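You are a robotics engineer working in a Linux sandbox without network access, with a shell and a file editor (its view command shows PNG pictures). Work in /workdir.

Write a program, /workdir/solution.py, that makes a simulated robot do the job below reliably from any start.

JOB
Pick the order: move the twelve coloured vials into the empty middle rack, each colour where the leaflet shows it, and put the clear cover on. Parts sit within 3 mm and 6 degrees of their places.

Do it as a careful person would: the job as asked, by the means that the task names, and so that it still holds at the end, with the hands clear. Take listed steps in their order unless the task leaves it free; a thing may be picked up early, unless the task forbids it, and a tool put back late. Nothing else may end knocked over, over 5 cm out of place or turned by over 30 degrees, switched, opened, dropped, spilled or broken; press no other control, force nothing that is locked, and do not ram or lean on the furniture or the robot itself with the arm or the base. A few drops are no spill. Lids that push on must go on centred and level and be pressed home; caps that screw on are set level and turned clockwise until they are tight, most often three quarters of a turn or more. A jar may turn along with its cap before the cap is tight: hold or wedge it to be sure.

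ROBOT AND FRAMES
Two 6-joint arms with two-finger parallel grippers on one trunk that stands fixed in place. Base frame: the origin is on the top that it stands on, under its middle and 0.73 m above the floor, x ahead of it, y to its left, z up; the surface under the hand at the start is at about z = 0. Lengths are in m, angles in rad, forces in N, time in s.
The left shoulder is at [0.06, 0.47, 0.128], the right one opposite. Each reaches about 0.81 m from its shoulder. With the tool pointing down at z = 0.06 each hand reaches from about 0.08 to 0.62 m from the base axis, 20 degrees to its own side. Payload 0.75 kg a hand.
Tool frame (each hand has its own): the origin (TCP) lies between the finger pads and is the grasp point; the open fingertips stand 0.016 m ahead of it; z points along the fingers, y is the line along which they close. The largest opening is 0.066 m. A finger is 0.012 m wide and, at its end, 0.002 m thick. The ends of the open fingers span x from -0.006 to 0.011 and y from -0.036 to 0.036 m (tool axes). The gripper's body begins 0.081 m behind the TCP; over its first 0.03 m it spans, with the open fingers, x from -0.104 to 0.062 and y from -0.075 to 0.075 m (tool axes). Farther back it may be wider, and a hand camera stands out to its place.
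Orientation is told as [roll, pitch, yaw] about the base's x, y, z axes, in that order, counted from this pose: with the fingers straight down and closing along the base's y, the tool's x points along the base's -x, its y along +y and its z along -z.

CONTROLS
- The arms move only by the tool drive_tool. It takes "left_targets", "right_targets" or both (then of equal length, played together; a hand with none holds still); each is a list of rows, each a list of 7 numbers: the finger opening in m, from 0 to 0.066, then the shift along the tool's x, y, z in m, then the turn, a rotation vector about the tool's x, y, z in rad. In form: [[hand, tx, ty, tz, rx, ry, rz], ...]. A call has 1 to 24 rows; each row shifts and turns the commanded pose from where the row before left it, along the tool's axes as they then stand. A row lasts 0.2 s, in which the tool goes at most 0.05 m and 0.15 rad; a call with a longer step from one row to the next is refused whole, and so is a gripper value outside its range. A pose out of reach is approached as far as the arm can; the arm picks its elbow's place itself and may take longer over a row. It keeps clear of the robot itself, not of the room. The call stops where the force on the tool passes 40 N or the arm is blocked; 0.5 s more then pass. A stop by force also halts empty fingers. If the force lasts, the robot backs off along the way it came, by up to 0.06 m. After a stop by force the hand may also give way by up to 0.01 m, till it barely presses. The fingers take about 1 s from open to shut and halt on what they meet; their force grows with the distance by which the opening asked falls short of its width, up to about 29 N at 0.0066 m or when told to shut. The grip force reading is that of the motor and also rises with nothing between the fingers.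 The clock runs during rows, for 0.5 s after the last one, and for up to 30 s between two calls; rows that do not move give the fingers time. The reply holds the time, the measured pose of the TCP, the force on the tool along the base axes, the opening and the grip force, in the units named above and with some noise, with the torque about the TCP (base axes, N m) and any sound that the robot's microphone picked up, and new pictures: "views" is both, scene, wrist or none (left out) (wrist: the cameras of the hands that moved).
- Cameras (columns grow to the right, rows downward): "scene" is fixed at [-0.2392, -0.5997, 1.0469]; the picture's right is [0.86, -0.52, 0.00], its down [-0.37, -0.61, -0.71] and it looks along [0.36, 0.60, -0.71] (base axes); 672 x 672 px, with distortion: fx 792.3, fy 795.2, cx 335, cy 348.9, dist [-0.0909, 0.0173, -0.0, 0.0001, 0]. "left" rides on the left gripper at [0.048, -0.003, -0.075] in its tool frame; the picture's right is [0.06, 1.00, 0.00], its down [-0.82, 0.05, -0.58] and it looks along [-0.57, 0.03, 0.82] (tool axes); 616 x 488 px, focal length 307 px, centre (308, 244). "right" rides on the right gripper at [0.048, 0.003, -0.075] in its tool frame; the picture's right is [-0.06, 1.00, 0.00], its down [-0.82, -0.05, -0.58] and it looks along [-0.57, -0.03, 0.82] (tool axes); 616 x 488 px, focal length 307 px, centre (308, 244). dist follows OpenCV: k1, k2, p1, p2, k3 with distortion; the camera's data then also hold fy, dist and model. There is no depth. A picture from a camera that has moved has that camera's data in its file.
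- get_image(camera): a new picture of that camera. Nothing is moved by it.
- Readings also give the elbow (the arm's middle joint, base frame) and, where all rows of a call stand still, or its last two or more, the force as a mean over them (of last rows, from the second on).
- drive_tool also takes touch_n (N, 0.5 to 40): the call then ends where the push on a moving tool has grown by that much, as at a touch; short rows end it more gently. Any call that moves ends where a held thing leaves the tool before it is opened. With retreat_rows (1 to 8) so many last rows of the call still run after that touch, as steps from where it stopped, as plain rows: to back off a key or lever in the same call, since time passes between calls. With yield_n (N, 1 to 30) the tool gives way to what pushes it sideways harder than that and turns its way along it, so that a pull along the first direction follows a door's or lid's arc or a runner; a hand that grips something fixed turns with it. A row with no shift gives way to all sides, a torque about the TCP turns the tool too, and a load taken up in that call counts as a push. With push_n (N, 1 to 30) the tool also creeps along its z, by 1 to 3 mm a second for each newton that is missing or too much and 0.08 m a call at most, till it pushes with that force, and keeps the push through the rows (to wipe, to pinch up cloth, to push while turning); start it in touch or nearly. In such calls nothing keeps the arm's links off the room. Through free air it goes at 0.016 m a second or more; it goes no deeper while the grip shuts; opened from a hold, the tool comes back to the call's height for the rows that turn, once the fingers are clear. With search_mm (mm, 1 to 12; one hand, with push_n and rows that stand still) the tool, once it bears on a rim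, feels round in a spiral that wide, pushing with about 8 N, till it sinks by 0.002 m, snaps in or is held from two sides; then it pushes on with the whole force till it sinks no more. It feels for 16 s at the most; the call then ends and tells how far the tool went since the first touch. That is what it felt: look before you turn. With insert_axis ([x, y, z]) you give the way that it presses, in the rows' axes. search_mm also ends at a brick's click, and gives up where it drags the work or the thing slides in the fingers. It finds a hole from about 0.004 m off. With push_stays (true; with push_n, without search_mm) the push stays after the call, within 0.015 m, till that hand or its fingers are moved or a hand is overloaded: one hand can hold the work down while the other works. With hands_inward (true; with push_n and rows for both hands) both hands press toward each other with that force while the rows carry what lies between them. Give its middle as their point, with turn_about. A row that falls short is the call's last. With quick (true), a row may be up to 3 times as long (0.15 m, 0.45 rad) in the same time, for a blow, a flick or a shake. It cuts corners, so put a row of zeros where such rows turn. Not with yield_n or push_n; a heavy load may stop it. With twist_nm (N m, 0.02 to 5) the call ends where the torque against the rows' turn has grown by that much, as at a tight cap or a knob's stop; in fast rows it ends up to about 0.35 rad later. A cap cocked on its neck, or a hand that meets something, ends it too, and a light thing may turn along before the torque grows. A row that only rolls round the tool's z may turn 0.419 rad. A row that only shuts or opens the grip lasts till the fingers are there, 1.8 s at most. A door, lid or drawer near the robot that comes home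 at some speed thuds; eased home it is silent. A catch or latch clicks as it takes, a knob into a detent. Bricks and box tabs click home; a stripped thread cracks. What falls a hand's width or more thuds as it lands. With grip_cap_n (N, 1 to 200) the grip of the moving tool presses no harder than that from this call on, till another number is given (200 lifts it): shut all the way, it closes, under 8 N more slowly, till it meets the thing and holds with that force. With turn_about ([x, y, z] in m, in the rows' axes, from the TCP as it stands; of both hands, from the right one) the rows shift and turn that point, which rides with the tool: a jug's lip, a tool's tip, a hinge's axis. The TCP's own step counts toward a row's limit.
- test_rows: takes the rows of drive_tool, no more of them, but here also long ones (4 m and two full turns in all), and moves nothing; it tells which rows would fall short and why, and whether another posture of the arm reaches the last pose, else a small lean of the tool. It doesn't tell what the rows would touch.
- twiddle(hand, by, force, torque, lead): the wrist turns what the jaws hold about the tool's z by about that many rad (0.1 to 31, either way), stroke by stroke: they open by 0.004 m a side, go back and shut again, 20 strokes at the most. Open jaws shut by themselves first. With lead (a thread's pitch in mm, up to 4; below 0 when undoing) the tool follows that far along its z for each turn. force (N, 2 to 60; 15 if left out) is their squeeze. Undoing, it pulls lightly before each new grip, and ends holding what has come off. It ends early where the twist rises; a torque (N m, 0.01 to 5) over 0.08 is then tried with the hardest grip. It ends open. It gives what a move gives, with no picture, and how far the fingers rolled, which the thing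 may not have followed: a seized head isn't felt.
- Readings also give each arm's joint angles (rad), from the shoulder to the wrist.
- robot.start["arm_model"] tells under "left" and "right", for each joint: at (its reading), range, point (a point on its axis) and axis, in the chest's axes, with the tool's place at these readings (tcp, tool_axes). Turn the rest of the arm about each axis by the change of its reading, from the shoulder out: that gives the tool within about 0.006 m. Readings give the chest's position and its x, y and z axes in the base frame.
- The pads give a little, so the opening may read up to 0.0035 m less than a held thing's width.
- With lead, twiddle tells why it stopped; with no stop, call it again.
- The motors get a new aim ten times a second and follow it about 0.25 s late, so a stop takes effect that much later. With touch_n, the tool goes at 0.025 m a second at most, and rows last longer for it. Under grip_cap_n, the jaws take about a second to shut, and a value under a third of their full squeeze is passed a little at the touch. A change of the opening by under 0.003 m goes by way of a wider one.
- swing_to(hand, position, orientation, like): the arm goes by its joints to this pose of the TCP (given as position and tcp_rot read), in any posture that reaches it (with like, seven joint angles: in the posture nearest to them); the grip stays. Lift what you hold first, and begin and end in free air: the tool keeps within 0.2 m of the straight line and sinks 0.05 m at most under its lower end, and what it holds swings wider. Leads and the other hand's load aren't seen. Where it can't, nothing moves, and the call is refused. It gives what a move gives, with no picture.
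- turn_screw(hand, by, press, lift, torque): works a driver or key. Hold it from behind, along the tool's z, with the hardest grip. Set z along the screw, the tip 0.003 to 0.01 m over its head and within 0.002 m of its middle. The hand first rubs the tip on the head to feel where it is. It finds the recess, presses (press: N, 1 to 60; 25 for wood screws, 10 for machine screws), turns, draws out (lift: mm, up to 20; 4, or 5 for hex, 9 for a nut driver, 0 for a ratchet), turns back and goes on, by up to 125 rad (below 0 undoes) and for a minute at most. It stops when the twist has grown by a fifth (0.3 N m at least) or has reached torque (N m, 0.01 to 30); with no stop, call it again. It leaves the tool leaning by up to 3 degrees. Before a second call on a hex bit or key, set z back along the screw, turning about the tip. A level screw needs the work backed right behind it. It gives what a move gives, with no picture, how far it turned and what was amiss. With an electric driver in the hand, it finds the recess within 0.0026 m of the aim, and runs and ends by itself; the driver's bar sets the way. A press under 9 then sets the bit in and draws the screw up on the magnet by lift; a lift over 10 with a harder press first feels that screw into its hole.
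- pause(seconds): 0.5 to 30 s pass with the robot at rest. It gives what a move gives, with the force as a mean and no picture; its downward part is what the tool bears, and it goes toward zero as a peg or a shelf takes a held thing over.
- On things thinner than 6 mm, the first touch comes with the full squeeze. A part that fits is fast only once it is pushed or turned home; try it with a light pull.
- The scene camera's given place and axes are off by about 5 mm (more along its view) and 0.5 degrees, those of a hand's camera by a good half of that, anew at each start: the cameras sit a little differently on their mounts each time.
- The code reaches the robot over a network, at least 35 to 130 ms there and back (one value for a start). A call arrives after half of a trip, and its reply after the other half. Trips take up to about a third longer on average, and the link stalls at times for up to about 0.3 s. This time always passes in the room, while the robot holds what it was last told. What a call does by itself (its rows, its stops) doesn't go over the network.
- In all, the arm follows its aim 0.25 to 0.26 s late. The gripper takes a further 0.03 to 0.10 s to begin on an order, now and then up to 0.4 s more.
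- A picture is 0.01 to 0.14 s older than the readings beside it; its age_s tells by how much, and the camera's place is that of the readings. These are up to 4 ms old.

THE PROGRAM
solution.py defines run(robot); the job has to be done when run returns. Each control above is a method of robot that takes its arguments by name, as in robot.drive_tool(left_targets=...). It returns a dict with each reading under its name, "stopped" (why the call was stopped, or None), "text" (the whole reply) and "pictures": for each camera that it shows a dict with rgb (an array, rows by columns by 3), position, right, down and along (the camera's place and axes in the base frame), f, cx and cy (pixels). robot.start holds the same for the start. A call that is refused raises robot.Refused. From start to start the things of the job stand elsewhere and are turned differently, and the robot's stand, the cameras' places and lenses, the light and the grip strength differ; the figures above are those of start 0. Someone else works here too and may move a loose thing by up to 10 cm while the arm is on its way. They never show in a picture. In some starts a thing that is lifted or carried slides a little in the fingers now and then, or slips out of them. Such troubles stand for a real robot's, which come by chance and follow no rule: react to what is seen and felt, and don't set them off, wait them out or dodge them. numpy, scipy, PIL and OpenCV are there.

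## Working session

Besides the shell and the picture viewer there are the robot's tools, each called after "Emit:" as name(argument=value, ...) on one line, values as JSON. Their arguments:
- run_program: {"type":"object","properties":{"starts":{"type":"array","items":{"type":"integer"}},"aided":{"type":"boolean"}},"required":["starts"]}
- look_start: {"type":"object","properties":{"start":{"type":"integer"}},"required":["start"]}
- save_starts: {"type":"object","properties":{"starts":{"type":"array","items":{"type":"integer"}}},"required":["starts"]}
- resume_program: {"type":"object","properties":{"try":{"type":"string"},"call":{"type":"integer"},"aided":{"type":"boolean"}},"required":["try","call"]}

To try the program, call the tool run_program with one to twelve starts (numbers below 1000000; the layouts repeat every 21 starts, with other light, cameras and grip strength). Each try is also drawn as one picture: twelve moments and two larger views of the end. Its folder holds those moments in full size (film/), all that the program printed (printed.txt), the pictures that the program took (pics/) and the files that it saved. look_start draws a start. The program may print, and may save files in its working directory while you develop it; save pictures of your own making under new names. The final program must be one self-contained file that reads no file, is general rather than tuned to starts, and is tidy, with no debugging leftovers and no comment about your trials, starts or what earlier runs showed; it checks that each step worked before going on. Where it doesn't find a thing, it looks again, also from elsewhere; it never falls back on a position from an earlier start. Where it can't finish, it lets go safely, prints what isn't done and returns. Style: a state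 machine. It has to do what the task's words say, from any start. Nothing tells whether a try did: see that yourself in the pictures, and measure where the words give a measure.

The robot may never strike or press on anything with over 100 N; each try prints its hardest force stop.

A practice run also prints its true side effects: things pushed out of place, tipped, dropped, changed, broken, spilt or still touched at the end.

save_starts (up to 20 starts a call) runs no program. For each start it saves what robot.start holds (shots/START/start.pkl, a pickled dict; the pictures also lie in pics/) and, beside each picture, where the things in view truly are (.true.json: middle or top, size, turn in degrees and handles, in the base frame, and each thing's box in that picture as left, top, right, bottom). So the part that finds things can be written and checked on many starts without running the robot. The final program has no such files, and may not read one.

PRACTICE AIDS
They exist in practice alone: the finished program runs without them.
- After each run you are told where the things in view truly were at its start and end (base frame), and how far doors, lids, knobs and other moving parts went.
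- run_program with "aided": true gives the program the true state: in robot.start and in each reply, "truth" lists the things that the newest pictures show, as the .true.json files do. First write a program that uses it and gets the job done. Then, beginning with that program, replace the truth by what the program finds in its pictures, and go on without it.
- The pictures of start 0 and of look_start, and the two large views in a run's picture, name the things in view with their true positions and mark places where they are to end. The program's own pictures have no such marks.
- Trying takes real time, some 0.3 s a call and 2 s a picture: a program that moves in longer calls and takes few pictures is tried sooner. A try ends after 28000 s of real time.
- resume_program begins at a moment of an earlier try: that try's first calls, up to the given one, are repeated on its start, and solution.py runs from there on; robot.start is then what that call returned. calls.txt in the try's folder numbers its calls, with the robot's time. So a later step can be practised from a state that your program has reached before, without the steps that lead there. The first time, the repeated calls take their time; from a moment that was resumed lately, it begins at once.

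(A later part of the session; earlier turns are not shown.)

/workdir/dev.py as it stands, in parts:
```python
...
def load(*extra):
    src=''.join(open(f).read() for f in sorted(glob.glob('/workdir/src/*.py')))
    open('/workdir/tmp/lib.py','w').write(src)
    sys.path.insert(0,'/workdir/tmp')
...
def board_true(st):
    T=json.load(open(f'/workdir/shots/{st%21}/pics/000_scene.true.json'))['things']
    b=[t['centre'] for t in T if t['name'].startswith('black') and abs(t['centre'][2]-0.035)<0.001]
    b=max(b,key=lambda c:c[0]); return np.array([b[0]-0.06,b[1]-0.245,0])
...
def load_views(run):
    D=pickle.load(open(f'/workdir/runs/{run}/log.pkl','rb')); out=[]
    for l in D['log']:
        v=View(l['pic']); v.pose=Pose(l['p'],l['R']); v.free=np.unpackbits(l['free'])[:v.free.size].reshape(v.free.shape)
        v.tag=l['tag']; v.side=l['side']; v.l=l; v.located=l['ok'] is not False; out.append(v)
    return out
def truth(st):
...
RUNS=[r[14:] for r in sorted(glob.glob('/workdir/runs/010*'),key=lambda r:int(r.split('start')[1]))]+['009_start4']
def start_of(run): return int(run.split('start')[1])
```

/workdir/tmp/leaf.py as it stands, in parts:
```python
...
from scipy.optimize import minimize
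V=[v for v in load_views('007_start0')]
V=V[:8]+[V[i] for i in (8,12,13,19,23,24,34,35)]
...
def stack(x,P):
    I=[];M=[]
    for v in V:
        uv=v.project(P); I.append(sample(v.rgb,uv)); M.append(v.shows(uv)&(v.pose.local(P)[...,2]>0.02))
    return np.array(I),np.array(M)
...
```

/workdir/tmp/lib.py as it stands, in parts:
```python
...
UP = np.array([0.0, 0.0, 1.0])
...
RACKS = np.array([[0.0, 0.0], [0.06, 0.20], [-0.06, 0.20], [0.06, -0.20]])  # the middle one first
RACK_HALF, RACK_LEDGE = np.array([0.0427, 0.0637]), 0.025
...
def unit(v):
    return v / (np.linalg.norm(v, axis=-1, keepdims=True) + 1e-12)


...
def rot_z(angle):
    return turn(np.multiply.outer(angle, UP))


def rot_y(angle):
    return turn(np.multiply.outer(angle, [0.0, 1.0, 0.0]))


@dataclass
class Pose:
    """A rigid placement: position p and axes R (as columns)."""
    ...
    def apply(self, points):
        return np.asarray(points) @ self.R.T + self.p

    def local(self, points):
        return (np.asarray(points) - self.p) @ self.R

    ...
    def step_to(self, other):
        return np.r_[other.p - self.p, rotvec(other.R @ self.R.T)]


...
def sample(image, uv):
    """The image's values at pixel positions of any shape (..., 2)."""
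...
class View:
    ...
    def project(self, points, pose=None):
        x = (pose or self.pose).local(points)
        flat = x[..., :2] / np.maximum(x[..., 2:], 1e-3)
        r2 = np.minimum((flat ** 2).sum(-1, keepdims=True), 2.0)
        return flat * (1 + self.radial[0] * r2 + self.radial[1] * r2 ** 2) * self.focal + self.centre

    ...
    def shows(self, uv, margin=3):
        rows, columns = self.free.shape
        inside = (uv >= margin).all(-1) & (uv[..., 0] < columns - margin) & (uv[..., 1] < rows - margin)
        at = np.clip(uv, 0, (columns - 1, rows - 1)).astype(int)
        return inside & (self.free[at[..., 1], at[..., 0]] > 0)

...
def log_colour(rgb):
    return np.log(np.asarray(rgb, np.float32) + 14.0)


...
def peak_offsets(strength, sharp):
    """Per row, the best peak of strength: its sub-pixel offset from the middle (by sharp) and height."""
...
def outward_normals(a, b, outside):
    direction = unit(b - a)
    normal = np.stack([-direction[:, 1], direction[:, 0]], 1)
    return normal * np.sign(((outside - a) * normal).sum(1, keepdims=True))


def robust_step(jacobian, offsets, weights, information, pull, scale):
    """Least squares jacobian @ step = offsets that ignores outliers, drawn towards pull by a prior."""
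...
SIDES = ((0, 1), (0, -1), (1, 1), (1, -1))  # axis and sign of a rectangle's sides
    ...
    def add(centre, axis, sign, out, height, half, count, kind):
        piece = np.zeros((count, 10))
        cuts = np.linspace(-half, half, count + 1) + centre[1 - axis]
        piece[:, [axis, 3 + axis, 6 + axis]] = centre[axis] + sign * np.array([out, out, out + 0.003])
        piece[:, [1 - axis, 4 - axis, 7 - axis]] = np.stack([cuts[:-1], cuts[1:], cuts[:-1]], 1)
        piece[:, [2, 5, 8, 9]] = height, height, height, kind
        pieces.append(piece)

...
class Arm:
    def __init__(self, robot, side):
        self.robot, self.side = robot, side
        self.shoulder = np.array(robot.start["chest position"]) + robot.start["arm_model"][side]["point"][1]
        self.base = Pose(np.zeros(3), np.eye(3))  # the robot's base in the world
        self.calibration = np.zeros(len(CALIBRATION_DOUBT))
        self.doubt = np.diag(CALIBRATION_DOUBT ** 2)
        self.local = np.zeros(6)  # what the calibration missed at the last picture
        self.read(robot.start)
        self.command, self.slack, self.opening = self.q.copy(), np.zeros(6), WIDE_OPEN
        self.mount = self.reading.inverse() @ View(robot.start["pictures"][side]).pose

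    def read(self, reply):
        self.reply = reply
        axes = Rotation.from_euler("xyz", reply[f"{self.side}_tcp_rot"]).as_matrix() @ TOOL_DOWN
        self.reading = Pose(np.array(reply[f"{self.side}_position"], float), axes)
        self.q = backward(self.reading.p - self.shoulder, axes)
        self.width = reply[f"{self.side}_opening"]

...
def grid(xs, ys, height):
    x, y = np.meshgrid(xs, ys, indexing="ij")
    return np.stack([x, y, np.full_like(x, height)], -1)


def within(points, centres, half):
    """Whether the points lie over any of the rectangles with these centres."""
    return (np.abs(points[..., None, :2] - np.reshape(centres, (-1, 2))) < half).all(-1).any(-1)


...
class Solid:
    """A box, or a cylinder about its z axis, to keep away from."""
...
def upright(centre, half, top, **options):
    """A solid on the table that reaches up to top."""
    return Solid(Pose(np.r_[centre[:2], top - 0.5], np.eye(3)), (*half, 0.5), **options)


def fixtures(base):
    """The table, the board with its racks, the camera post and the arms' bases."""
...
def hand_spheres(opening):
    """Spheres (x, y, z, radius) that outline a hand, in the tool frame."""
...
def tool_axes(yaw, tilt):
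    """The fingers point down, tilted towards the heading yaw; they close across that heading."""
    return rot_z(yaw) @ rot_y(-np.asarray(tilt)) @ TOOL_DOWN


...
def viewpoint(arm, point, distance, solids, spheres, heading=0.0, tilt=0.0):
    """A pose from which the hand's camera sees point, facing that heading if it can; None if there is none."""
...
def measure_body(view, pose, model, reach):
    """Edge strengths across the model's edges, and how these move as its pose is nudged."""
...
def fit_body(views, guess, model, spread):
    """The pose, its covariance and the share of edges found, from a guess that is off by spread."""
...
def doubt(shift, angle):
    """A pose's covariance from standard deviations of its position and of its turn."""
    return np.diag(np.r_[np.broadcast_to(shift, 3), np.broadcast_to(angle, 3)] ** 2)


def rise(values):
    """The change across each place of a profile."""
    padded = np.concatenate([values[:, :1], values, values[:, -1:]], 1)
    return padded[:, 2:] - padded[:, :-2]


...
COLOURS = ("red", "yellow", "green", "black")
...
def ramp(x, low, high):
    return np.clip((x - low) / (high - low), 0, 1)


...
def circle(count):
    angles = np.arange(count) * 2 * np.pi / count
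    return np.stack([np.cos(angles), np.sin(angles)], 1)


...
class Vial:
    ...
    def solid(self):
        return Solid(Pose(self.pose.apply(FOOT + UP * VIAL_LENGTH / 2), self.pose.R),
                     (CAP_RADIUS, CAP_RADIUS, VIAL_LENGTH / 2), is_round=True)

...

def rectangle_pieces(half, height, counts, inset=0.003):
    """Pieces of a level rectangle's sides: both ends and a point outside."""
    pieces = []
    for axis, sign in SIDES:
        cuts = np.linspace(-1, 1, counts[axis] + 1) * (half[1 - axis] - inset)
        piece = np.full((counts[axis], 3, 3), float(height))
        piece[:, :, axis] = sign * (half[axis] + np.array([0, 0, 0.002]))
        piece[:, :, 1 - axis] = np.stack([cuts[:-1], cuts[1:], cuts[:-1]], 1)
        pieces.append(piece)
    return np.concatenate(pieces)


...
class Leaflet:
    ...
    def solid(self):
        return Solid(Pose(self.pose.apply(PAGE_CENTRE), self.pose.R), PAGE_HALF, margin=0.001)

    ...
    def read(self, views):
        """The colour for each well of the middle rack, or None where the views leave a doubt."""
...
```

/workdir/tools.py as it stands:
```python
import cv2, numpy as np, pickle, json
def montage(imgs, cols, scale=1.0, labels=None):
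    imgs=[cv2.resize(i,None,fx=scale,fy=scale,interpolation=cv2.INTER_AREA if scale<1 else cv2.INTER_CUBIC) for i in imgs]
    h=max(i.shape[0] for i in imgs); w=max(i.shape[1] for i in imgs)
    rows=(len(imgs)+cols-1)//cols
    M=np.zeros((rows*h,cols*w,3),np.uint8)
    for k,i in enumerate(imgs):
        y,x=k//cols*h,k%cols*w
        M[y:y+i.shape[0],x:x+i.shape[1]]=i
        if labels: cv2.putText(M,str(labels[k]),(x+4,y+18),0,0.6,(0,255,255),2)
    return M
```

View /workdir/tmp/a.png

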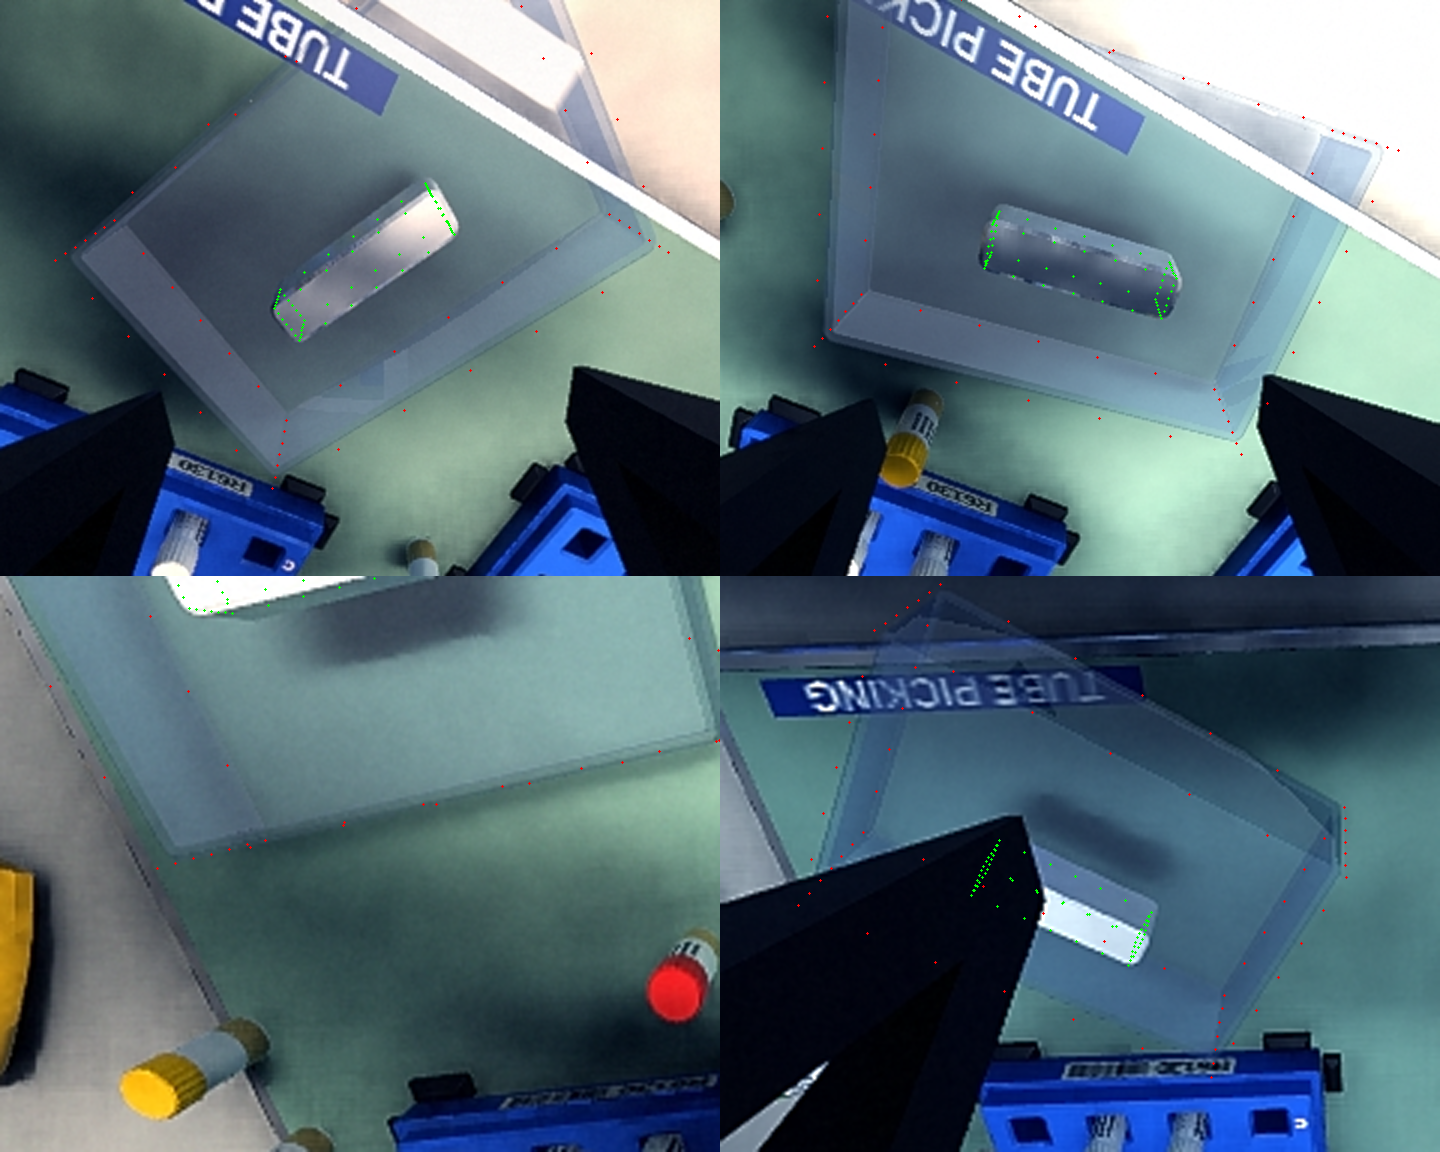

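```bash
cd /workdir && cat > src/h_cover.py <<'E'


# ----------------------------------------------------------------------------------------------
# The cover. Its pose is that of the middle of its rim, with its length along y as on the rack.
# ----------------------------------------------------------------------------------------------
COVER_HALF, COVER_TOP, COVER_WALL = np.array([0.0427, 0.0637]), 0.039, 0.002
HANDLE_HALF, HANDLE_TOP = np.array([0.006, 0.025]), 0.059
COVER_OUTLINE, COVER_RIM, HANDLE_OUTLINE = range(3)


@dataclass
class Cover:
    pose: Pose
    spread: np.ndarray = field(default_factory=lambda: doubt(0.003, [0.05, 0.05, 0.04]))

    def solids(self):
        return [Solid(Pose(self.pose.apply(UP * top / 2), self.pose.R), (*half, top / 2))
                for half, top in ((COVER_HALF, COVER_TOP), (HANDLE_HALF, HANDLE_TOP))]

    @staticmethod
    def edges(pose, eye):
        """Pieces of the outlines of box and handle, and of the rim where it shows through the lid."""
        eye, pieces, kinds = pose.local(eye), [], []
        for axis, sign in SIDES:
            beside = sign * eye[axis] > np.array([COVER_HALF[axis], HANDLE_HALF[axis]])
            wanted = [(COVER_OUTLINE, COVER_HALF, 0.0 if beside[0] else COVER_TOP - 0.0003, (12, 8)),
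                      (HANDLE_OUTLINE, HANDLE_HALF, COVER_TOP if beside[1] else HANDLE_TOP - 0.0005, (7, 2))]
            if sign * eye[axis] < COVER_HALF[axis] - 0.02:
                wanted.append((COVER_RIM, COVER_HALF - COVER_WALL, 0.0, (8, 5)))
            for kind, half, height, counts in wanted:
                pieces.append(side_pieces(half, axis, sign, height, counts[axis], 0.002 if kind == HANDLE_OUTLINE else 0.004))
                kinds += [kind] * counts[axis]
        return np.concatenate(pieces), np.array(kinds)

    @staticmethod
    def strengths(colours, kind):
        log = log_colour(colours)
        tint = rise(log[..., 2] - (log[..., 0] + log[..., 1]) / 2)
        change = np.linalg.norm(rise(log), axis=-1)
        edge = np.clip(change / 0.2, 0, 1)
        strengths = (edge * ramp(-tint, 0.0, 0.05), edge * ramp(tint, 0.0, 0.05), change / 0.35)
        return np.choose(kind[:, None], strengths), np.linalg.norm(rise(colours), axis=-1)
E
python3 - <<'E'
s=open('/workdir/src/g_leaflet.py').read()
old=s[s.index('def rectangle_pieces'):s.index('@dataclass\nclass Leaflet')]
new='''def side_pieces(half, axis, sign, height, count, inset):
    """Pieces of one side of a level rectangle: both ends and a point outside."""
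    cuts = np.linspace(-1, 1, count + 1) * (half[1 - axis] - inset)
    pieces = np.full((count, 3, 3), float(height))
    pieces[:, :, axis] = sign * (half[axis] + np.array([0, 0, 0.002]))
    pieces[:, :, 1 - axis] = np.stack([cuts[:-1], cuts[1:], cuts[:-1]], 1)
    return pieces


def rectangle_pieces(half, height, counts, inset=0.003):
    return np.concatenate([side_pieces(half, axis, sign, height, counts[axis], inset) for axis, sign in SIDES])


'''
open('/workdir/src/g_leaflet.py','w').write(s.replace(old,new))
E
cat > tmp/cd.py <<'E'
import sys; sys.path.insert(0,'/workdir')
from dev import *
import lib
from scipy.optimize import least_squares
D=[]
for run in RUNS[:12]:
    V=load_views(run); vc=[v for v in V if 'cover' in v.l.get('target',{}).get('name','')][0]; t=vc.l['target']
    if t['tilt']: continue
    pose=Pose(np.r_[t['p'][:2],0.008],rot_z(np.radians(t['yaw']-90)))
    D.append((pose,[v for v in V if v.located and v.shows(v.project(t['p']),-20) and np.linalg.norm(v.pose.p-t['p'])<0.33]))
def setp(x):
    lib.COVER_HALF=x[:2].copy(); lib.COVER_TOP=x[2]; lib.COVER_WALL=x[3]; lib.HANDLE_HALF=x[4:6].copy(); lib.HANDLE_TOP=x[6]
x=np.array([0.0427,0.0637,0.039,0.002,0.006,0.025,0.059])
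for it in range(4):
    setp(x); J=[];O=[];W=[];K=[]
    for k,(pose,V) in enumerate(D):
        p,_,share=fit_body(V,pose,Cover,doubt([.001,.001,.0001],[.001,.001,.01])); 
        if it==3: print(len(V),pose.step_to(p)*1000,round(share,2))
        for v in V:
            setp(x); pcs,kind=Cover.edges(p,v.pose.p)
            a,b,o=(v.project(p.apply(pcs[:,j])) for j in range(3)); n=outward_normals(a,b,o); use=v.shows((a+b)/2-2*n,1)&v.shows((a+b)/2+2*n,1)
            if not use.any(): continue
            st,sh,_,kk=measure_body(v,p,Cover,6); off,h=peak_offsets(st*(1-.5*np.linspace(-1,1,13)**2),sh); m0=v.project(p.apply(pcs[use,:2].mean(1))); j=[]
            for e in np.eye(7):
                setp(x+1e-8*e); j.append(((v.project(p.apply(Cover.edges(p,v.pose.p)[0][use,:2].mean(1)))-m0)*n[use]).sum(1)/1e-8)
            J.append(np.array(j).T);O.append(off);W.append(np.clip(2*h-.5,0,1));K.append(kk)
    J,O,W,K=map(np.concatenate,(J,O,W,K))
    s,g=robust_step(J,O,W,np.eye(7)*1e4,np.zeros(7),1.0); x=x+s; r=O-J@s
    print(x*1000,[((np.abs(r[K==k])<1)&(W[K==k]>.2)).mean().round(2) for k in range(3)])
E
python3 tmp/cd.py
```

```text
[42.85 63.88 40.39  2.07  5.9  23.82 58.56] [np.float64(0.65), np.float64(0.41), np.float64(0.67)]
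[42.88 63.98 40.44  2.05  5.91 23.77 58.76] [np.float64(0.7), np.float64(0.45), np.float64(0.68)]
[42.88 63.99 40.5   2.04  5.92 23.75 58.82] [np.float64(0.7), np.float64(0.45), np.float64(0.69)]
4 [ 0.04 -0.05  0.02  0.03  0.04 -0.11] 0.57
5 [-0.1   0.14  0.   -0.06  0.    6.3 ] 0.7
7 [ 0.07  0.12  0.02 -0.13 -0.04 -5.11] 0.68
4 [ 0.06 -0.03  0.03 -0.03 -0.03 -4.81] 0.8
4 [-0.09  0.2   0.02  0.06 -0.1  -3.94] 0.74
4 [-0.02  0.13  0.01 -0.06  0.02  2.83] 0.72
5 [-0.13  0.14  0.03 -0.06 -0.02  2.02] 0.62
3 [-0.06  0.13  0.   -0.13 -0.06  4.76] 0.71
3 [-0.14  0.26 -0.01 -0.07 -0.12  0.89] 0.72
3 [-0.05  0.25 -0.02 -0.13 -0.14 -4.85] 0.7
[42.88 63.98 40.5   2.03  5.91 23.73 58.86] [np.float64(0.7), np.float64(0.46), np.float64(0.69)]
```

```bash
cd /workdir && python3 - <<'E'
s=open('/workdir/src/h_cover.py').read()
s=s.replace("np.array([0.0427, 0.0637]), 0.039, 0.002","np.array([0.0429, 0.0639]), 0.0405, 0.002").replace("np.array([0.006, 0.025]), 0.059","np.array([0.0059, 0.0238]), 0.059")
s=s.replace('''        log = log_colour(colours)
        tint = rise(log[..., 2] - (log[..., 0] + log[..., 1]) / 2)
        change = np.linalg.norm(rise(log), axis=-1)
        edge = np.clip(change / 0.2, 0, 1)
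        strengths = (edge * ramp(-tint, 0.0, 0.05), edge * ramp(tint, 0.0, 0.05), change / 0.35)
        return np.choose(kind[:, None], strengths), np.linalg.norm(rise(colours), axis=-1)
''','''        bluer, change = rise(tint(colours)), np.linalg.norm(rise(log_colour(colours)), axis=-1)
        edge = np.clip(change / 0.2, 0, 1)
        strengths = (edge * ramp(-bluer, 0.0, 0.05), edge * ramp(bluer, 0.0, 0.05), change / 0.35)
        return np.choose(kind[:, None], strengths), np.linalg.norm(rise(colours), axis=-1)

    def refit(self, views, extra):
        """Updates its pose from the views, allowing for an extra doubt; returns the share of edges found."""
        pose, spread, share = fit_body(views, self.pose, self, self.spread + extra)
        if share > 0.3:
            self.pose, self.spread = pose, spread
        return share


def slope_field(views, points, shade, softness):
    """The views' mean direction (as complex numbers) in which shade rises over a grid; and the same, doubled."""
    single, double, count = 0, 0, 0.7
    for view in views:
        uv = view.project(points)
        shown = view.shows(uv, 4) & (np.linalg.norm(points - view.pose.p, axis=-1) < 0.35)
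        along_x, along_y = np.gradient(sample(cv2.GaussianBlur(shade(view.rgb), (0, 0), 1.2), uv))
        slope = (along_x + 1j * along_y) * shown
        size = np.abs(slope) + softness
        single, double, count = single + slope / size, double + slope ** 2 / size ** 2, count + shown
    return single / count, double / count


def find_cover(views):
    """The cover, standing anywhere beside the racks; None if the views don't show it."""
    cell, reach, found = 0.003, 28, []
    xs, ys = np.arange(-0.36, 0.27, cell), np.arange(-0.6, 0.6, cell)
    lid = slope_field(views, grid(xs, ys, COVER_TOP + 0.006), tint, 0.03)[0]
    handle = slope_field(views, grid(xs, ys, HANDLE_TOP + 0.006), lambda rgb: log_colour(rgb[..., 0]), 0.1)[1]
    lid[within(grid(xs, ys, 0), RACKS, RACK_HALF + 0.003)] = 0
    fields = np.stack([lid.real, lid.imag, handle.real, handle.imag], -1).astype(np.float32)
    for yaw in np.radians(np.arange(0, 180, 4)):
        template = np.zeros((2 * reach + 1, 2 * reach + 1, 2), complex)
        for layer, half, counts in ((0, COVER_HALF, (80, 54)), (1, HANDLE_HALF, (40, 10))):
            pieces = rectangle_pieces(half, 0.0, counts) @ rot_z(yaw).T
            inwards = unit(pieces[:, 0] - pieces[:, 2]) @ [1, 1j, 0]
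            at = np.rint(pieces[:, 0] / cell).astype(int) + reach
            np.add.at(template, (at[:, 0], at[:, 1], layer), inwards ** (1 + layer) / len(pieces))
        score = cv2.matchTemplate(fields, template.view(float).astype(np.float32), cv2.TM_CCORR)
        i, j = np.unravel_index(score.argmax(), score.shape)
        found.append((score[i, j], Pose(np.array([xs[i + reach], ys[j + reach], 0.006]), rot_z(yaw))))
    for _, pose in sorted(found, key=lambda entry: -entry[0])[:6]:
        cover = Cover(pose)
        near = [view for view in views if np.linalg.norm(view.pose.p - pose.p) < 0.37]
        share=cover.refit(near, 0) > 0.3 and cover.refit(near, doubt(0.001, 0.02))
        cover.debug=(_,share,sorted([f[0] for f in found if np.linalg.norm(f[1].p-pose.p)>0.03]+[0])[-1])
        if share > 0.45:
            return cover
    return None
''').replace('''

@dataclass
class Cover:''','''

def tint(rgb):
    return log_colour(rgb) @ np.float32([-0.5, -0.5, 1.0])


@dataclass
class Cover:''')
open('/workdir/src/h_cover.py','w').write(s)
E
cat > tmp/fc.py <<'E'
import sys; sys.path.insert(0,'/workdir')
from dev import *
for run in (sys.argv[1:] or RUNS):
    V=[v for v in load_views(run) if v.tag=='survey']; t0=time.time()
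    t=[t for t in truth(start_of(run)) if 'cover' in t['name']][0]
    c=find_cover(V)
    if c is None: print(run,'none'); continue
    y=c.pose.R[:,1]
    print(run,(c.pose.apply(UP*0.0295)-t['p'])*1000,round((np.degrees(np.arctan2(y[1],y[0]))-t['yaw']+90)%180-90,1),t['tilt'],np.degrees(np.arccos(c.pose.R[2,2])).round(1),np.array(c.debug),round(time.time()-t0,1))
E
python3 tmp/fc.py
```

```text
010_start0 [ 0.52 -0.45 -1.26] -0.4 0 0.7 [0.58 0.61 0.45] 1.0
010_start2 [ 0.1   0.18 -0.77] 0.4 0 0.1 [0.61 0.73 0.36] 0.9
010_start7 [ 0.62  0.39 -0.73] -0.4 0 0.9 [0.51 0.67 0.37] 0.8
010_start8 none
010_start10 [ 0.44 -0.15 -0.36] 0.2 6 5.8 [0.55 0.75 0.39] 0.9
010_start11 [ 0.23  0.23 -0.05] -0.2 0 0.1 [0.42 0.61 0.39] 0.9
010_start14 none
010_start15 [ 0.22  0.18 -0.41] 0.2 0 0.4 [0.59 0.79 0.43] 1.0
010_start16 [-0.09  0.18 -0.13] 0.2 0 0.3 [0.56 0.66 0.41] 0.9
010_start17 [ 0.27  0.05 -0.7 ] 0.3 0 0.2 [0.41 0.8  0.38] 0.9
010_start19 [ 0.02  0.36 -0.53] 0.0 0 0.2 [0.46 0.77 0.37] 1.0
010_start20 [-0.04  0.17 -0.59] -0.3 0 0.3 [0.59 0.82 0.4 ] 1.0
009_start4 [ 0.24 -0.11 -0.64] 0.2 0 0.1 [0.56 0.81 0.41] 1.0
```

```bash
cd /workdir && cat > tmp/cov.py <<'E'
import sys; sys.path.insert(0,'/workdir')
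from dev import *
class Rb: pass
def arms(st):
    r=Rb(); r.start=pickle.load(open(f'/workdir/shots/{st}/start.pkl','rb'))
    L,R=Arm(r,'left'),Arm(r,'right'); L.base=R.base=Pose(-board_true(st),np.eye(3)); return L,R
if __name__=='__main__':
  V0=load_views('010_start0'); ims=[]
  G=grid(np.arange(-0.3,0.25,0.005),np.arange(-0.45,0.45,0.005),0.04)
  for st in (0,8):
   for tilt,dist,xs,ys in ((0,0.27,(-0.19,-0.11,-0.03,0.05,0.13),(0.08,0.28)),(-0.15,0.28,(-0.19,-0.11,-0.03,0.05,0.13),(0.08,0.28))):
    L,R=arms(st); Rl=rot_y(np.radians(30))
    S=fixtures(L.base)+[Solid(Pose(np.array([0.155,0,0])+Rl@[0.05,0,0.15],Rl),(0.05,0.35,0.15)),upright((0,0),(0.2,0.35),0.068),upright((-0.03,-0.465),(.12,.12),0.095)]
    H=hand_spheres(0.066); c=np.zeros(G.shape[:2]); out=[]
    for A,sg in ((R,-1),(L,1)):
        v=[v for v in V0 if v.side==A.side][0]
        for x in xs:
          for y in ys:
            P=viewpoint(A,np.array([x,sg*y,0.02]),dist,S,H,tilt=tilt)
            if P is None: out.append('none'); continue
            v.pose=P@A.mount; c+=v.shows(v.project(G),8)*ramp(unit(v.pose.p-G)[...,2],0.55,0.7); out.append((round(np.degrees(np.arctan2(-P.R[1,0],-P.R[0,0]))),round(np.degrees(np.arccos(-P.R[2,2])))))
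    print(out)
    im=cv2.resize(np.array([[0,0,0],[0,0,255],[0,160,255],[0,255,255],[0,200,0],[0,120,0]],np.uint8)[np.clip(c+.3,0,5).astype(int)][::-1,::-1],None,fx=3,fy=3,interpolation=0)
    cv2.rectangle(im,(int((.45-.31)*600),int((.25-.135)*600)),(int((.45+.31)*600),int((.25+.135)*600)),(255,255,255)); ims.append(im)
  cv2.imwrite('/workdir/tmp/a.png',montage(ims,2,1))
E
python3 tmp/cov.py
```

```text
[(0, 10), (0, 0), (0, 0), (0, 0), (15, 0), (0, 0), (15, 10), (0, 0), (30, 10), (0, 0), (0, 0), (0, 0), (0, 0), (0, 0), (0, 0), (0, 0), (0, 0), (0, 0), (0, 0), (0, 0)]
[(0, 10), (0, 10), (-15, 10), (0, 10), (15, 0), (0, 10), (15, 10), (0, 10), (30, 10), (-15, 10), (0, 10), (0, 10), (0, 10), (0, 10), (0, 10), (0, 10), (0, 10), (0, 10), (15, 10), (0, 10)]
[(0, 10), (0, 0), (0, 0), (0, 0), (0, 0), (0, 0), (0, 0), (0, 0), (15, 10), (0, 0), (-30, 0), (0, 0), (0, 0), (0, 0), (0, 0), (0, 0), (0, 0), (0, 0), (0, 0), (0, 0)]
[(0, 10), (0, 10), (0, 10), (0, 10), (-15, 10), (0, 10), (15, 0), (0, 10), (15, 10), (0, 10), (0, 10), (0, 10), (0, 10), (0, 10), (0, 10), (0, 10), (0, 10), (0, 10), (0, 0), (0, 10)]
```

View /workdir/tmp/a.png

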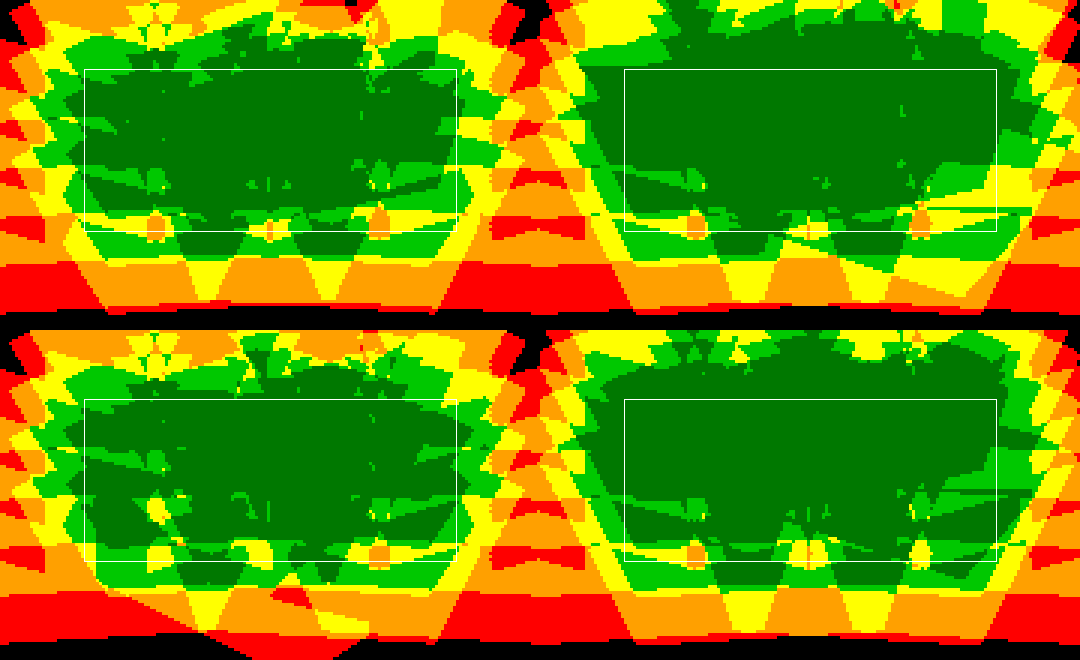

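```bash
cd /workdir && python3 - <<'E'
from dev import *
s=pickle.load(open('shots/0/start.pkl','rb')); print(s['arm_model']['left']['range'])
print(np.array([board_true(i)[:2] for i in range(21)]).T)
ims=[]
for run in ('007_start0','008_start21','008_start42'):
    D=pickle.load(open(f'runs/{run}/log.pkl','rb')); B=D['board']
    for v in load_views(run):
        if v.tag not in ('lift','above','low','aligned'): continue
        tool=Pose(*v.l['tool']); c=[t for t in v.l['truth'] if 'vial' in t['name']]
        if not c: continue
        t=min(c,key=lambda t:np.linalg.norm(np.array(t['centre'])-B-tool.p))
        if np.linalg.norm(np.array(t['centre'])-B-tool.p)>0.05: continue
        col=[k for k in range(4) if COLOURS[k] in t['name']][0]
        tilt=np.arccos(-tool.R[2,2]) if tool.R[2,2]>-0.95 else 0
        R=tool_axes(0,tilt).T; hold=Pose(np.array([0.0033,0,0.012]),R)
        A=np.kron(np.eye(2),tool.R)
        vial=Vial(col,tool@hold,A@doubt([.002,.0007,.004],[.02,.15,.02])@A.T)
        sh=vial.refit([v],0); sh=vial.refit([v],A@doubt([.001,.0003,.001],[.01,.05,.01])@A.T)
        print(run[4:],v.tag,v.located,round(sh,2),'err',tool.R.T@(vial.solid().pose.p-(np.array(t['centre'])-B))*1000,'tilt',t['tilt'],np.degrees(np.arccos(vial.axis[2])).round(1),'cap',tool.local(vial.pose.p)*1000,'sd',np.sqrt(np.diag(A.T@vial.spread@A))[[0,2,4]]*1000)
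        if v.tag=='lift' or len(ims) in (4,5) :
            im=cv2.resize(v.rgb[100:300,230:390,::-1],None,fx=3,fy=3,interpolation=cv2.INTER_CUBIC); pc,k=vial.edges(vial.pose,v.pose.p)
            for uv in v.project(vial.pose.apply(pc[:,:2].mean(1))):
                cv2.circle(im,tuple(np.rint((uv-[230,100]+.5)*3-.5).astype(int).tolist()),2,(0,255,0) if v.shows(uv) else (255,0,255),-1)
            ims.append(im)
cv2.imwrite('tmp/a.png',montage(ims[:6],3,1))
E
```

```text
[[-3.05433, 3.05433], [-1.81514, 1.22173], [0.0, 0.0], [0.03491, 3.10669], [-3.05433, 3.05433], [-1.8326, 2.19911], [-3.05433, 3.05433]]
[[ 0.29  0.34  0.34  0.34  0.29  0.34  0.34  0.34  0.29  0.34  0.29  0.34  0.34  0.34  0.29  0.34  0.34  0.34  0.29  0.34  0.29]
 [ 0.09 -0.11 -0.11 -0.06  0.04  0.04 -0.01 -0.06  0.04 -0.06  0.09 -0.01  0.09 -0.06  0.04 -0.06 -0.01  0.09  0.04  0.09  0.09]]
start0 lift True 0.83 err [-0.36 -0.14  1.86] tilt 0 2.5 cap [ 3.53  0.15 14.25] sd [0.52 1.03 9.38]
start0 above True 0.73 err [-0.37  0.62  1.18] tilt 0 2.3 cap [ 3.82  0.13 13.63] sd [0.49 0.93 9.03]
start0 low True 0.81 err [-0.25  0.71  1.27] tilt 0 1.9 cap [ 3.92  0.26 13.48] sd [ 0.53  1.   10.18]
start0 aligned True 0.78 err [-0.6   0.09  1.52] tilt 0 2.1 cap [ 3.83  0.27 13.66] sd [ 0.54  1.03 10.73]
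start0 lift True 0.91 err [-1.47 -0.53  1.35] tilt 2 2.2 cap [2.22 0.1  7.85] sd [ 0.51  0.88 10.52]
start0 above True 0.77 err [-0.13  0.04  1.59] tilt 2 2.0 cap [2.06 0.04 8.11] sd [0.48 0.83 9.34]
start0 low True 0.77 err [-0.7  -0.26  2.45] tilt 2 1.9 cap [2.01 0.04 8.18] sd [0.49 0.84 9.69]
start0 aligned True 0.79 err [-0.1  -0.37  1.56] tilt 2 2.0 cap [2.08 0.03 8.1 ] sd [0.49 0.84 9.33]
start0 lift True 0.65 err [-0.09  0.28  0.17] tilt 1 4.6 cap [ 0.23 -0.14 12.06] sd [ 0.42  0.78 12.56]
start0 above True 0.79 err [-1.55 -0.49  1.83] tilt 1 2.3 cap [ 0.11 -0.53 12.73] sd [ 0.54  0.85 15.84]
start0 low True 0.95 err [-0.58 -0.18  2.04] tilt 0 4.8 cap [-0.16 -0.56 13.12] sd [ 0.44  0.74 13.75]
start0 aligned True 0.82 err [-1.23 -0.43  2.12] tilt 1 5.3 cap [-0.21 -0.36 13.23] sd [ 0.41  0.71 12.73]
start21 lift True 0.77 err [-0.98  0.79  4.17] tilt 1 2.0 cap [ 1.41  0.15 13.6 ] sd [0.59 1.09 9.86]
start21 above True 0.77 err [-0.54  0.21  3.13] tilt 3 0.7 cap [ 1.88  0.26 12.63] sd [ 0.61  1.11 10.25]
start21 above True 0.74 err [-1.18  0.24  2.47] tilt 2 0.2 cap [ 1.81  0.21 12.75] sd [ 0.6  1.1 10.1]
start21 above True 0.74 err [-1.38 -0.5   2.96] tilt 1 2.3 cap [ 1.74  0.13 12.03] sd [ 0.58  1.05 10.22]
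start21 above True 0.74 err [-1.74  0.04  2.65] tilt 6 3.6 cap [ 2.02  0.07 11.64] sd [ 0.72  1.28 11.11]
start21 above True 0.75 err [-1.06 -0.12  2.56] tilt 0 2.8 cap [1.75 0.19 9.78] sd [0.54 0.95 9.99]
start21 above True 0.64 err [-2.17  0.05  2.63] tilt 2 4.4 cap [1.63 0.16 9.88] sd [0.52 0.92 9.73]
start21 above True 0.76 err [-2.2   0.58  2.92] tilt 2 1.3 cap [1.9  0.1  9.55] sd [0.57 0.99 9.97]
start21 above True 0.68 err [-1.94  0.54  2.84] tilt 1 4.8 cap [1.5  0.13 9.08] sd [ 0.54  0.94 10.12]
start21 above True 0.81 err [-2.19  0.24  3.49] tilt 5 2.1 cap [1.92 0.12 8.98] sd [0.61 1.07 9.79]
start21 above True 0.75 err [-2.26  0.25  2.92] tilt 3 0.4 cap [1.95 0.13 7.43] sd [0.57 0.98 9.86]
start21 above True 0.76 err [-2.24 -0.17  3.01] tilt 2 5.3 cap [1.69 0.07 5.81] sd [ 0.52  0.87 10.18]
start21 above True 0.78 err [-1.96 -0.24  3.01] tilt 2 1.5 cap [2.06 0.17 5.72] sd [0.54 0.9  9.98]
start21 above True 0.73 err [-2.36 -0.08  2.34] tilt 2 5.4 cap [1.57 0.12 5.6 ] sd [ 0.53  0.87 10.57]
start21 above True 0.81 err [-1.75  0.48  3.13] tilt 3 1.8 cap [2.08 0.13 4.65] sd [ 0.55  0.91 10.06]
start42 lift True 0.47 err [-1.68 -0.17  4.81] tilt 3 0.8 cap [1.37 0.01 6.86] sd [ 1.44  3.06 22.69]
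start42 above True 0.57 err [-0.8  -0.06  2.49] tilt 3 1.1 cap [2.2  0.09 3.91] sd [ 1.27  1.97 20.74]
start42 above True 0.59 err [-1.38 -0.32  1.39] tilt 2 0.3 cap [2.48 0.33 3.39] sd [ 1.21  1.87 20.  ]
start42 above True 0.67 err [-0.1  -0.92  1.91] tilt 3 0.9 cap [2.43 0.11 3.24] sd [ 1.29  1.93 21.68]
start42 above True 0.69 err [-0.4  -1.43  1.51] tilt 6 4.0 cap [2.95 0.09 2.89] sd [ 1.33  2.01 20.6 ]
start42 above True 0.63 err [-1.   -0.26  1.76] tilt 6 3.8 cap [2.79 0.03 2.97] sd [ 1.31  1.97 20.21]
start42 above True 0.67 err [-2.14  0.    2.76] tilt 4 6.6 cap [1.43 0.24 0.46] sd [ 0.76  1.25 14.14]
start42 above True 0.59 err [-1.41 -0.31  2.44] tilt 1 3.6 cap [ 1.71  0.12 -0.59] sd [ 0.95  1.35 17.29]
start42 above True 0.59 err [-0.71 -0.54  3.22] tilt 1 4.2 cap [ 1.58  0.17 -0.34] sd [ 0.76  1.23 14.14]
start42 above True 0.55 err [-2.27 -0.68  2.96] tilt 0 3.2 cap [ 1.69  0.16 -0.51] sd [ 1.05  1.47 19.41]
start42 above False 0.55 err [-1.05 -0.56  2.92] tilt 1 4.2 cap [ 1.84  0.16 -0.71] sd [ 1.2   1.66 21.84]
start42 above True 0.61 err [-2.46 -0.31  1.81] tilt 5 7.8 cap [ 0.98  0.1  -3.71] sd [ 0.97  1.28 19.68]
start42 above False 0.59 err [-1.85 -0.97  2.74] tilt 12 15.4 cap [-1.18  0.19 -4.44] sd [ 0.74  1.13 16.  ]
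start42 above False 0.34 err [ 0.67 -0.58 20.16] tilt 23 4.2 cap [ 4.22 -0.21 11.1 ] sd [ 1.93  3.66 63.58]
start42 above True 0.31 err [ 0.07 -0.6  19.06] tilt 25 4.9 cap [ 4.22  0.56 10.99] sd [ 2.01  3.9  63.13]
```

View /workdir/tmp/a.png

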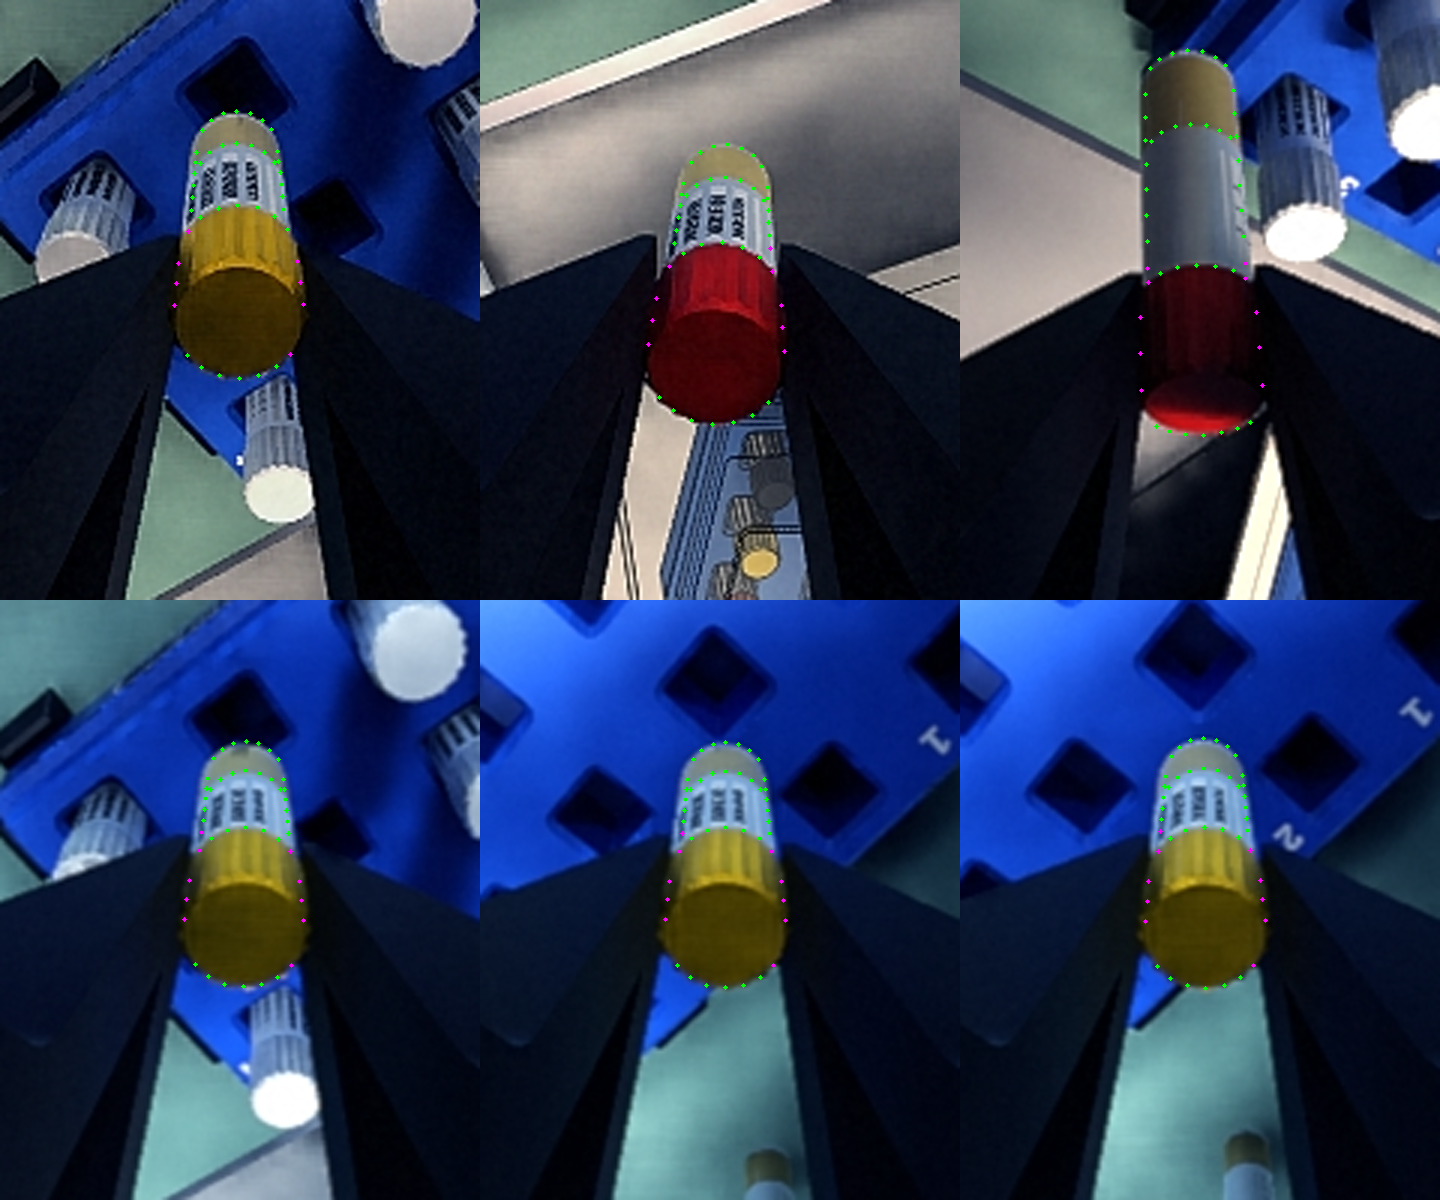

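```bash
cd /workdir && cat > tmp/vd.py <<'E'
import sys; sys.path.insert(0,'/workdir')
from dev import *
import lib
D=[]
for run in RUNS[:12]:
    for v in load_views(run):
        t=v.l.get('target')
        if t and 'vial' in t['name'] and t['tilt']==0 and v.located:
            col=[k for k in range(4) if COLOURS[k] in t['name']][0]
            D.append(('close',v,col,Pose(t['p']+[0,0,0.017],np.eye(3)),doubt([.0005,.0005,.0001],.003)))
for run in ('007_start0','008_start21','008_start42'):
    B=pickle.load(open(f'runs/{run}/log.pkl','rb'))['board']
    for v in load_views(run):
        if not v.located or v.tag not in ('lift','above','low','aligned','near','down','shut','hover'): continue
        tool=Pose(*v.l['tool']); c=[t for t in v.l['truth'] if 'vial' in t['name'] and 'white' not in t['name']]
        if not c: continue
        t=min(c,key=lambda t:np.linalg.norm(np.array(t['centre'])-B-tool.p))
        if np.linalg.norm(np.array(t['centre'])-B-tool.p)>0.08 or t['tilt']>2: continue
        col=[k for k in range(4) if COLOURS[k] in t['name']][0]
        J=np.eye(6); J[:3,3:]=np.cross(np.eye(3),[0,0,0.017]).T
        D.append(('hand',v,col,Pose(np.array(t['centre'])-B+[0,0,0.017],np.eye(3)),J@doubt([.0005,.0005,.0003],.003+np.radians(t['tilt']))@J.T))
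names=['top']*7+['bottom']*7+['capside']*6+['tube%d'%(k//2) for k in range(16)]+['liqtop']*7+['liqbot']*7
R={}
for tag,v,col,pose,S in D:
    vial=Vial(col,pose,S); sh=vial.refit([v],0)
    if sh<.5: continue
    p=vial.pose; pcs,kind=vial.edges(p,v.pose.p)
    a,b,o=(v.project(p.apply(pcs[:,j])) for j in range(3)); n=outward_normals(a,b,o); use=v.shows((a+b)/2-2*n,1)&v.shows((a+b)/2+2*n,1)
    st,shp,_,kk=measure_body(v,p,vial,5); off,h=peak_offsets(np.minimum(st,1+.1*st)*(1-.5*np.linspace(-1,1,11)**2),shp)
    for pc,k,of,hh in zip(pcs[use],kk,off,h):
        if hh<.5: continue
        arc=abs(pc[0,2]-pc[1,2])<1e-6; z=pc[:2,2].mean(); d=np.linalg.norm(p.apply(pc[0])-v.pose.p)
        e=p.local(v.pose.p); ang=abs((np.arctan2(pc[2,1],pc[2,0])-np.arctan2(e[1],e[0])+np.pi/2)%np.pi-np.pi/2)
        key=(int(k),'arc' if arc else 'side',round(z*1000),(ang>0.5) if arc else 0)
        R.setdefault(key,{}).setdefault(tag,[]).append((of,of*v.pose.local(p.apply(pc[0]))[2]/307*1000))
for key in sorted(R): print(key,{t:(len(x),np.median(x,0).round(2).tolist(),(np.median(np.abs(np.array(x)[:,0]-np.median(x,0)[0]))*1.5).round(2).item()) for t,x in R[key].items()})
E
python3 tmp/vd.py
```

```text
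(0, 'arc', -7, np.False_) {'close': (267, [-0.3, -0.15], 0.3), 'hand': (103, [-1.34, -0.44], 0.88)}
(0, 'arc', -7, np.True_) {'close': (436, [-0.46, -0.23], 0.8), 'hand': (89, [-0.57, -0.19], 1.01)}
(0, 'arc', 7, np.False_) {'close': (365, [0.18, 0.09], 0.24), 'hand': (113, [0.05, 0.02], 0.3)}
(0, 'arc', 7, np.True_) {'close': (490, [0.23, 0.11], 0.29), 'hand': (109, [0.01, 0.0], 0.36)}
(0, 'side', -4, 0) {'close': (245, [-0.1, -0.05], 0.9), 'hand': (22, [0.83, 0.31], 0.53)}
(0, 'side', 0, 0) {'close': (243, [0.06, 0.03], 0.39), 'hand': (22, [0.81, 0.31], 0.37)}
(0, 'side', 4, 0) {'close': (243, [0.09, 0.05], 0.35), 'hand': (22, [0.62, 0.23], 0.53)}
(1, 'side', -37, 0) {'close': (126, [0.86, 0.52], 0.4), 'hand': (64, [0.95, 0.37], 1.23)}
(1, 'side', -33, 0) {'close': (126, [1.03, 0.61], 0.32), 'hand': (64, [1.05, 0.41], 1.28)}
(1, 'side', -30, 0) {'close': (110, [1.07, 0.62], 0.35), 'hand': (61, [0.96, 0.37], 1.2)}
(1, 'side', -26, 0) {'close': (8, [0.89, 0.5], 0.68), 'hand': (56, [1.07, 0.39], 1.1)}
(1, 'side', -22, 0) {'close': (6, [1.05, 0.58], 0.18), 'hand': (47, [1.1, 0.42], 1.35)}
(1, 'side', -18, 0) {'close': (6, [0.96, 0.52], 0.29), 'hand': (23, [1.36, 0.51], 1.26)}
(1, 'side', -15, 0) {'close': (4, [-0.03, -0.02], 1.67), 'hand': (14, [1.84, 0.67], 1.45)}
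(1, 'side', -11, 0) {'hand': (2, [1.23, 0.42], 0.24)}
(2, 'arc', -38, np.False_) {'close': (152, [0.37, 0.22], 0.24), 'hand': (96, [-0.02, -0.01], 0.5)}
(2, 'arc', -38, np.True_) {'close': (187, [1.02, 0.61], 0.44), 'hand': (128, [0.33, 0.15], 0.69)}
(2, 'arc', -27, np.False_) {'close': (182, [-1.02, -0.57], 0.29), 'hand': (96, [-0.0, -0.0], 0.61)}
(2, 'arc', -27, np.True_) {'close': (189, [-0.6, -0.34], 0.46), 'hand': (92, [-0.28, -0.1], 0.73)}
```

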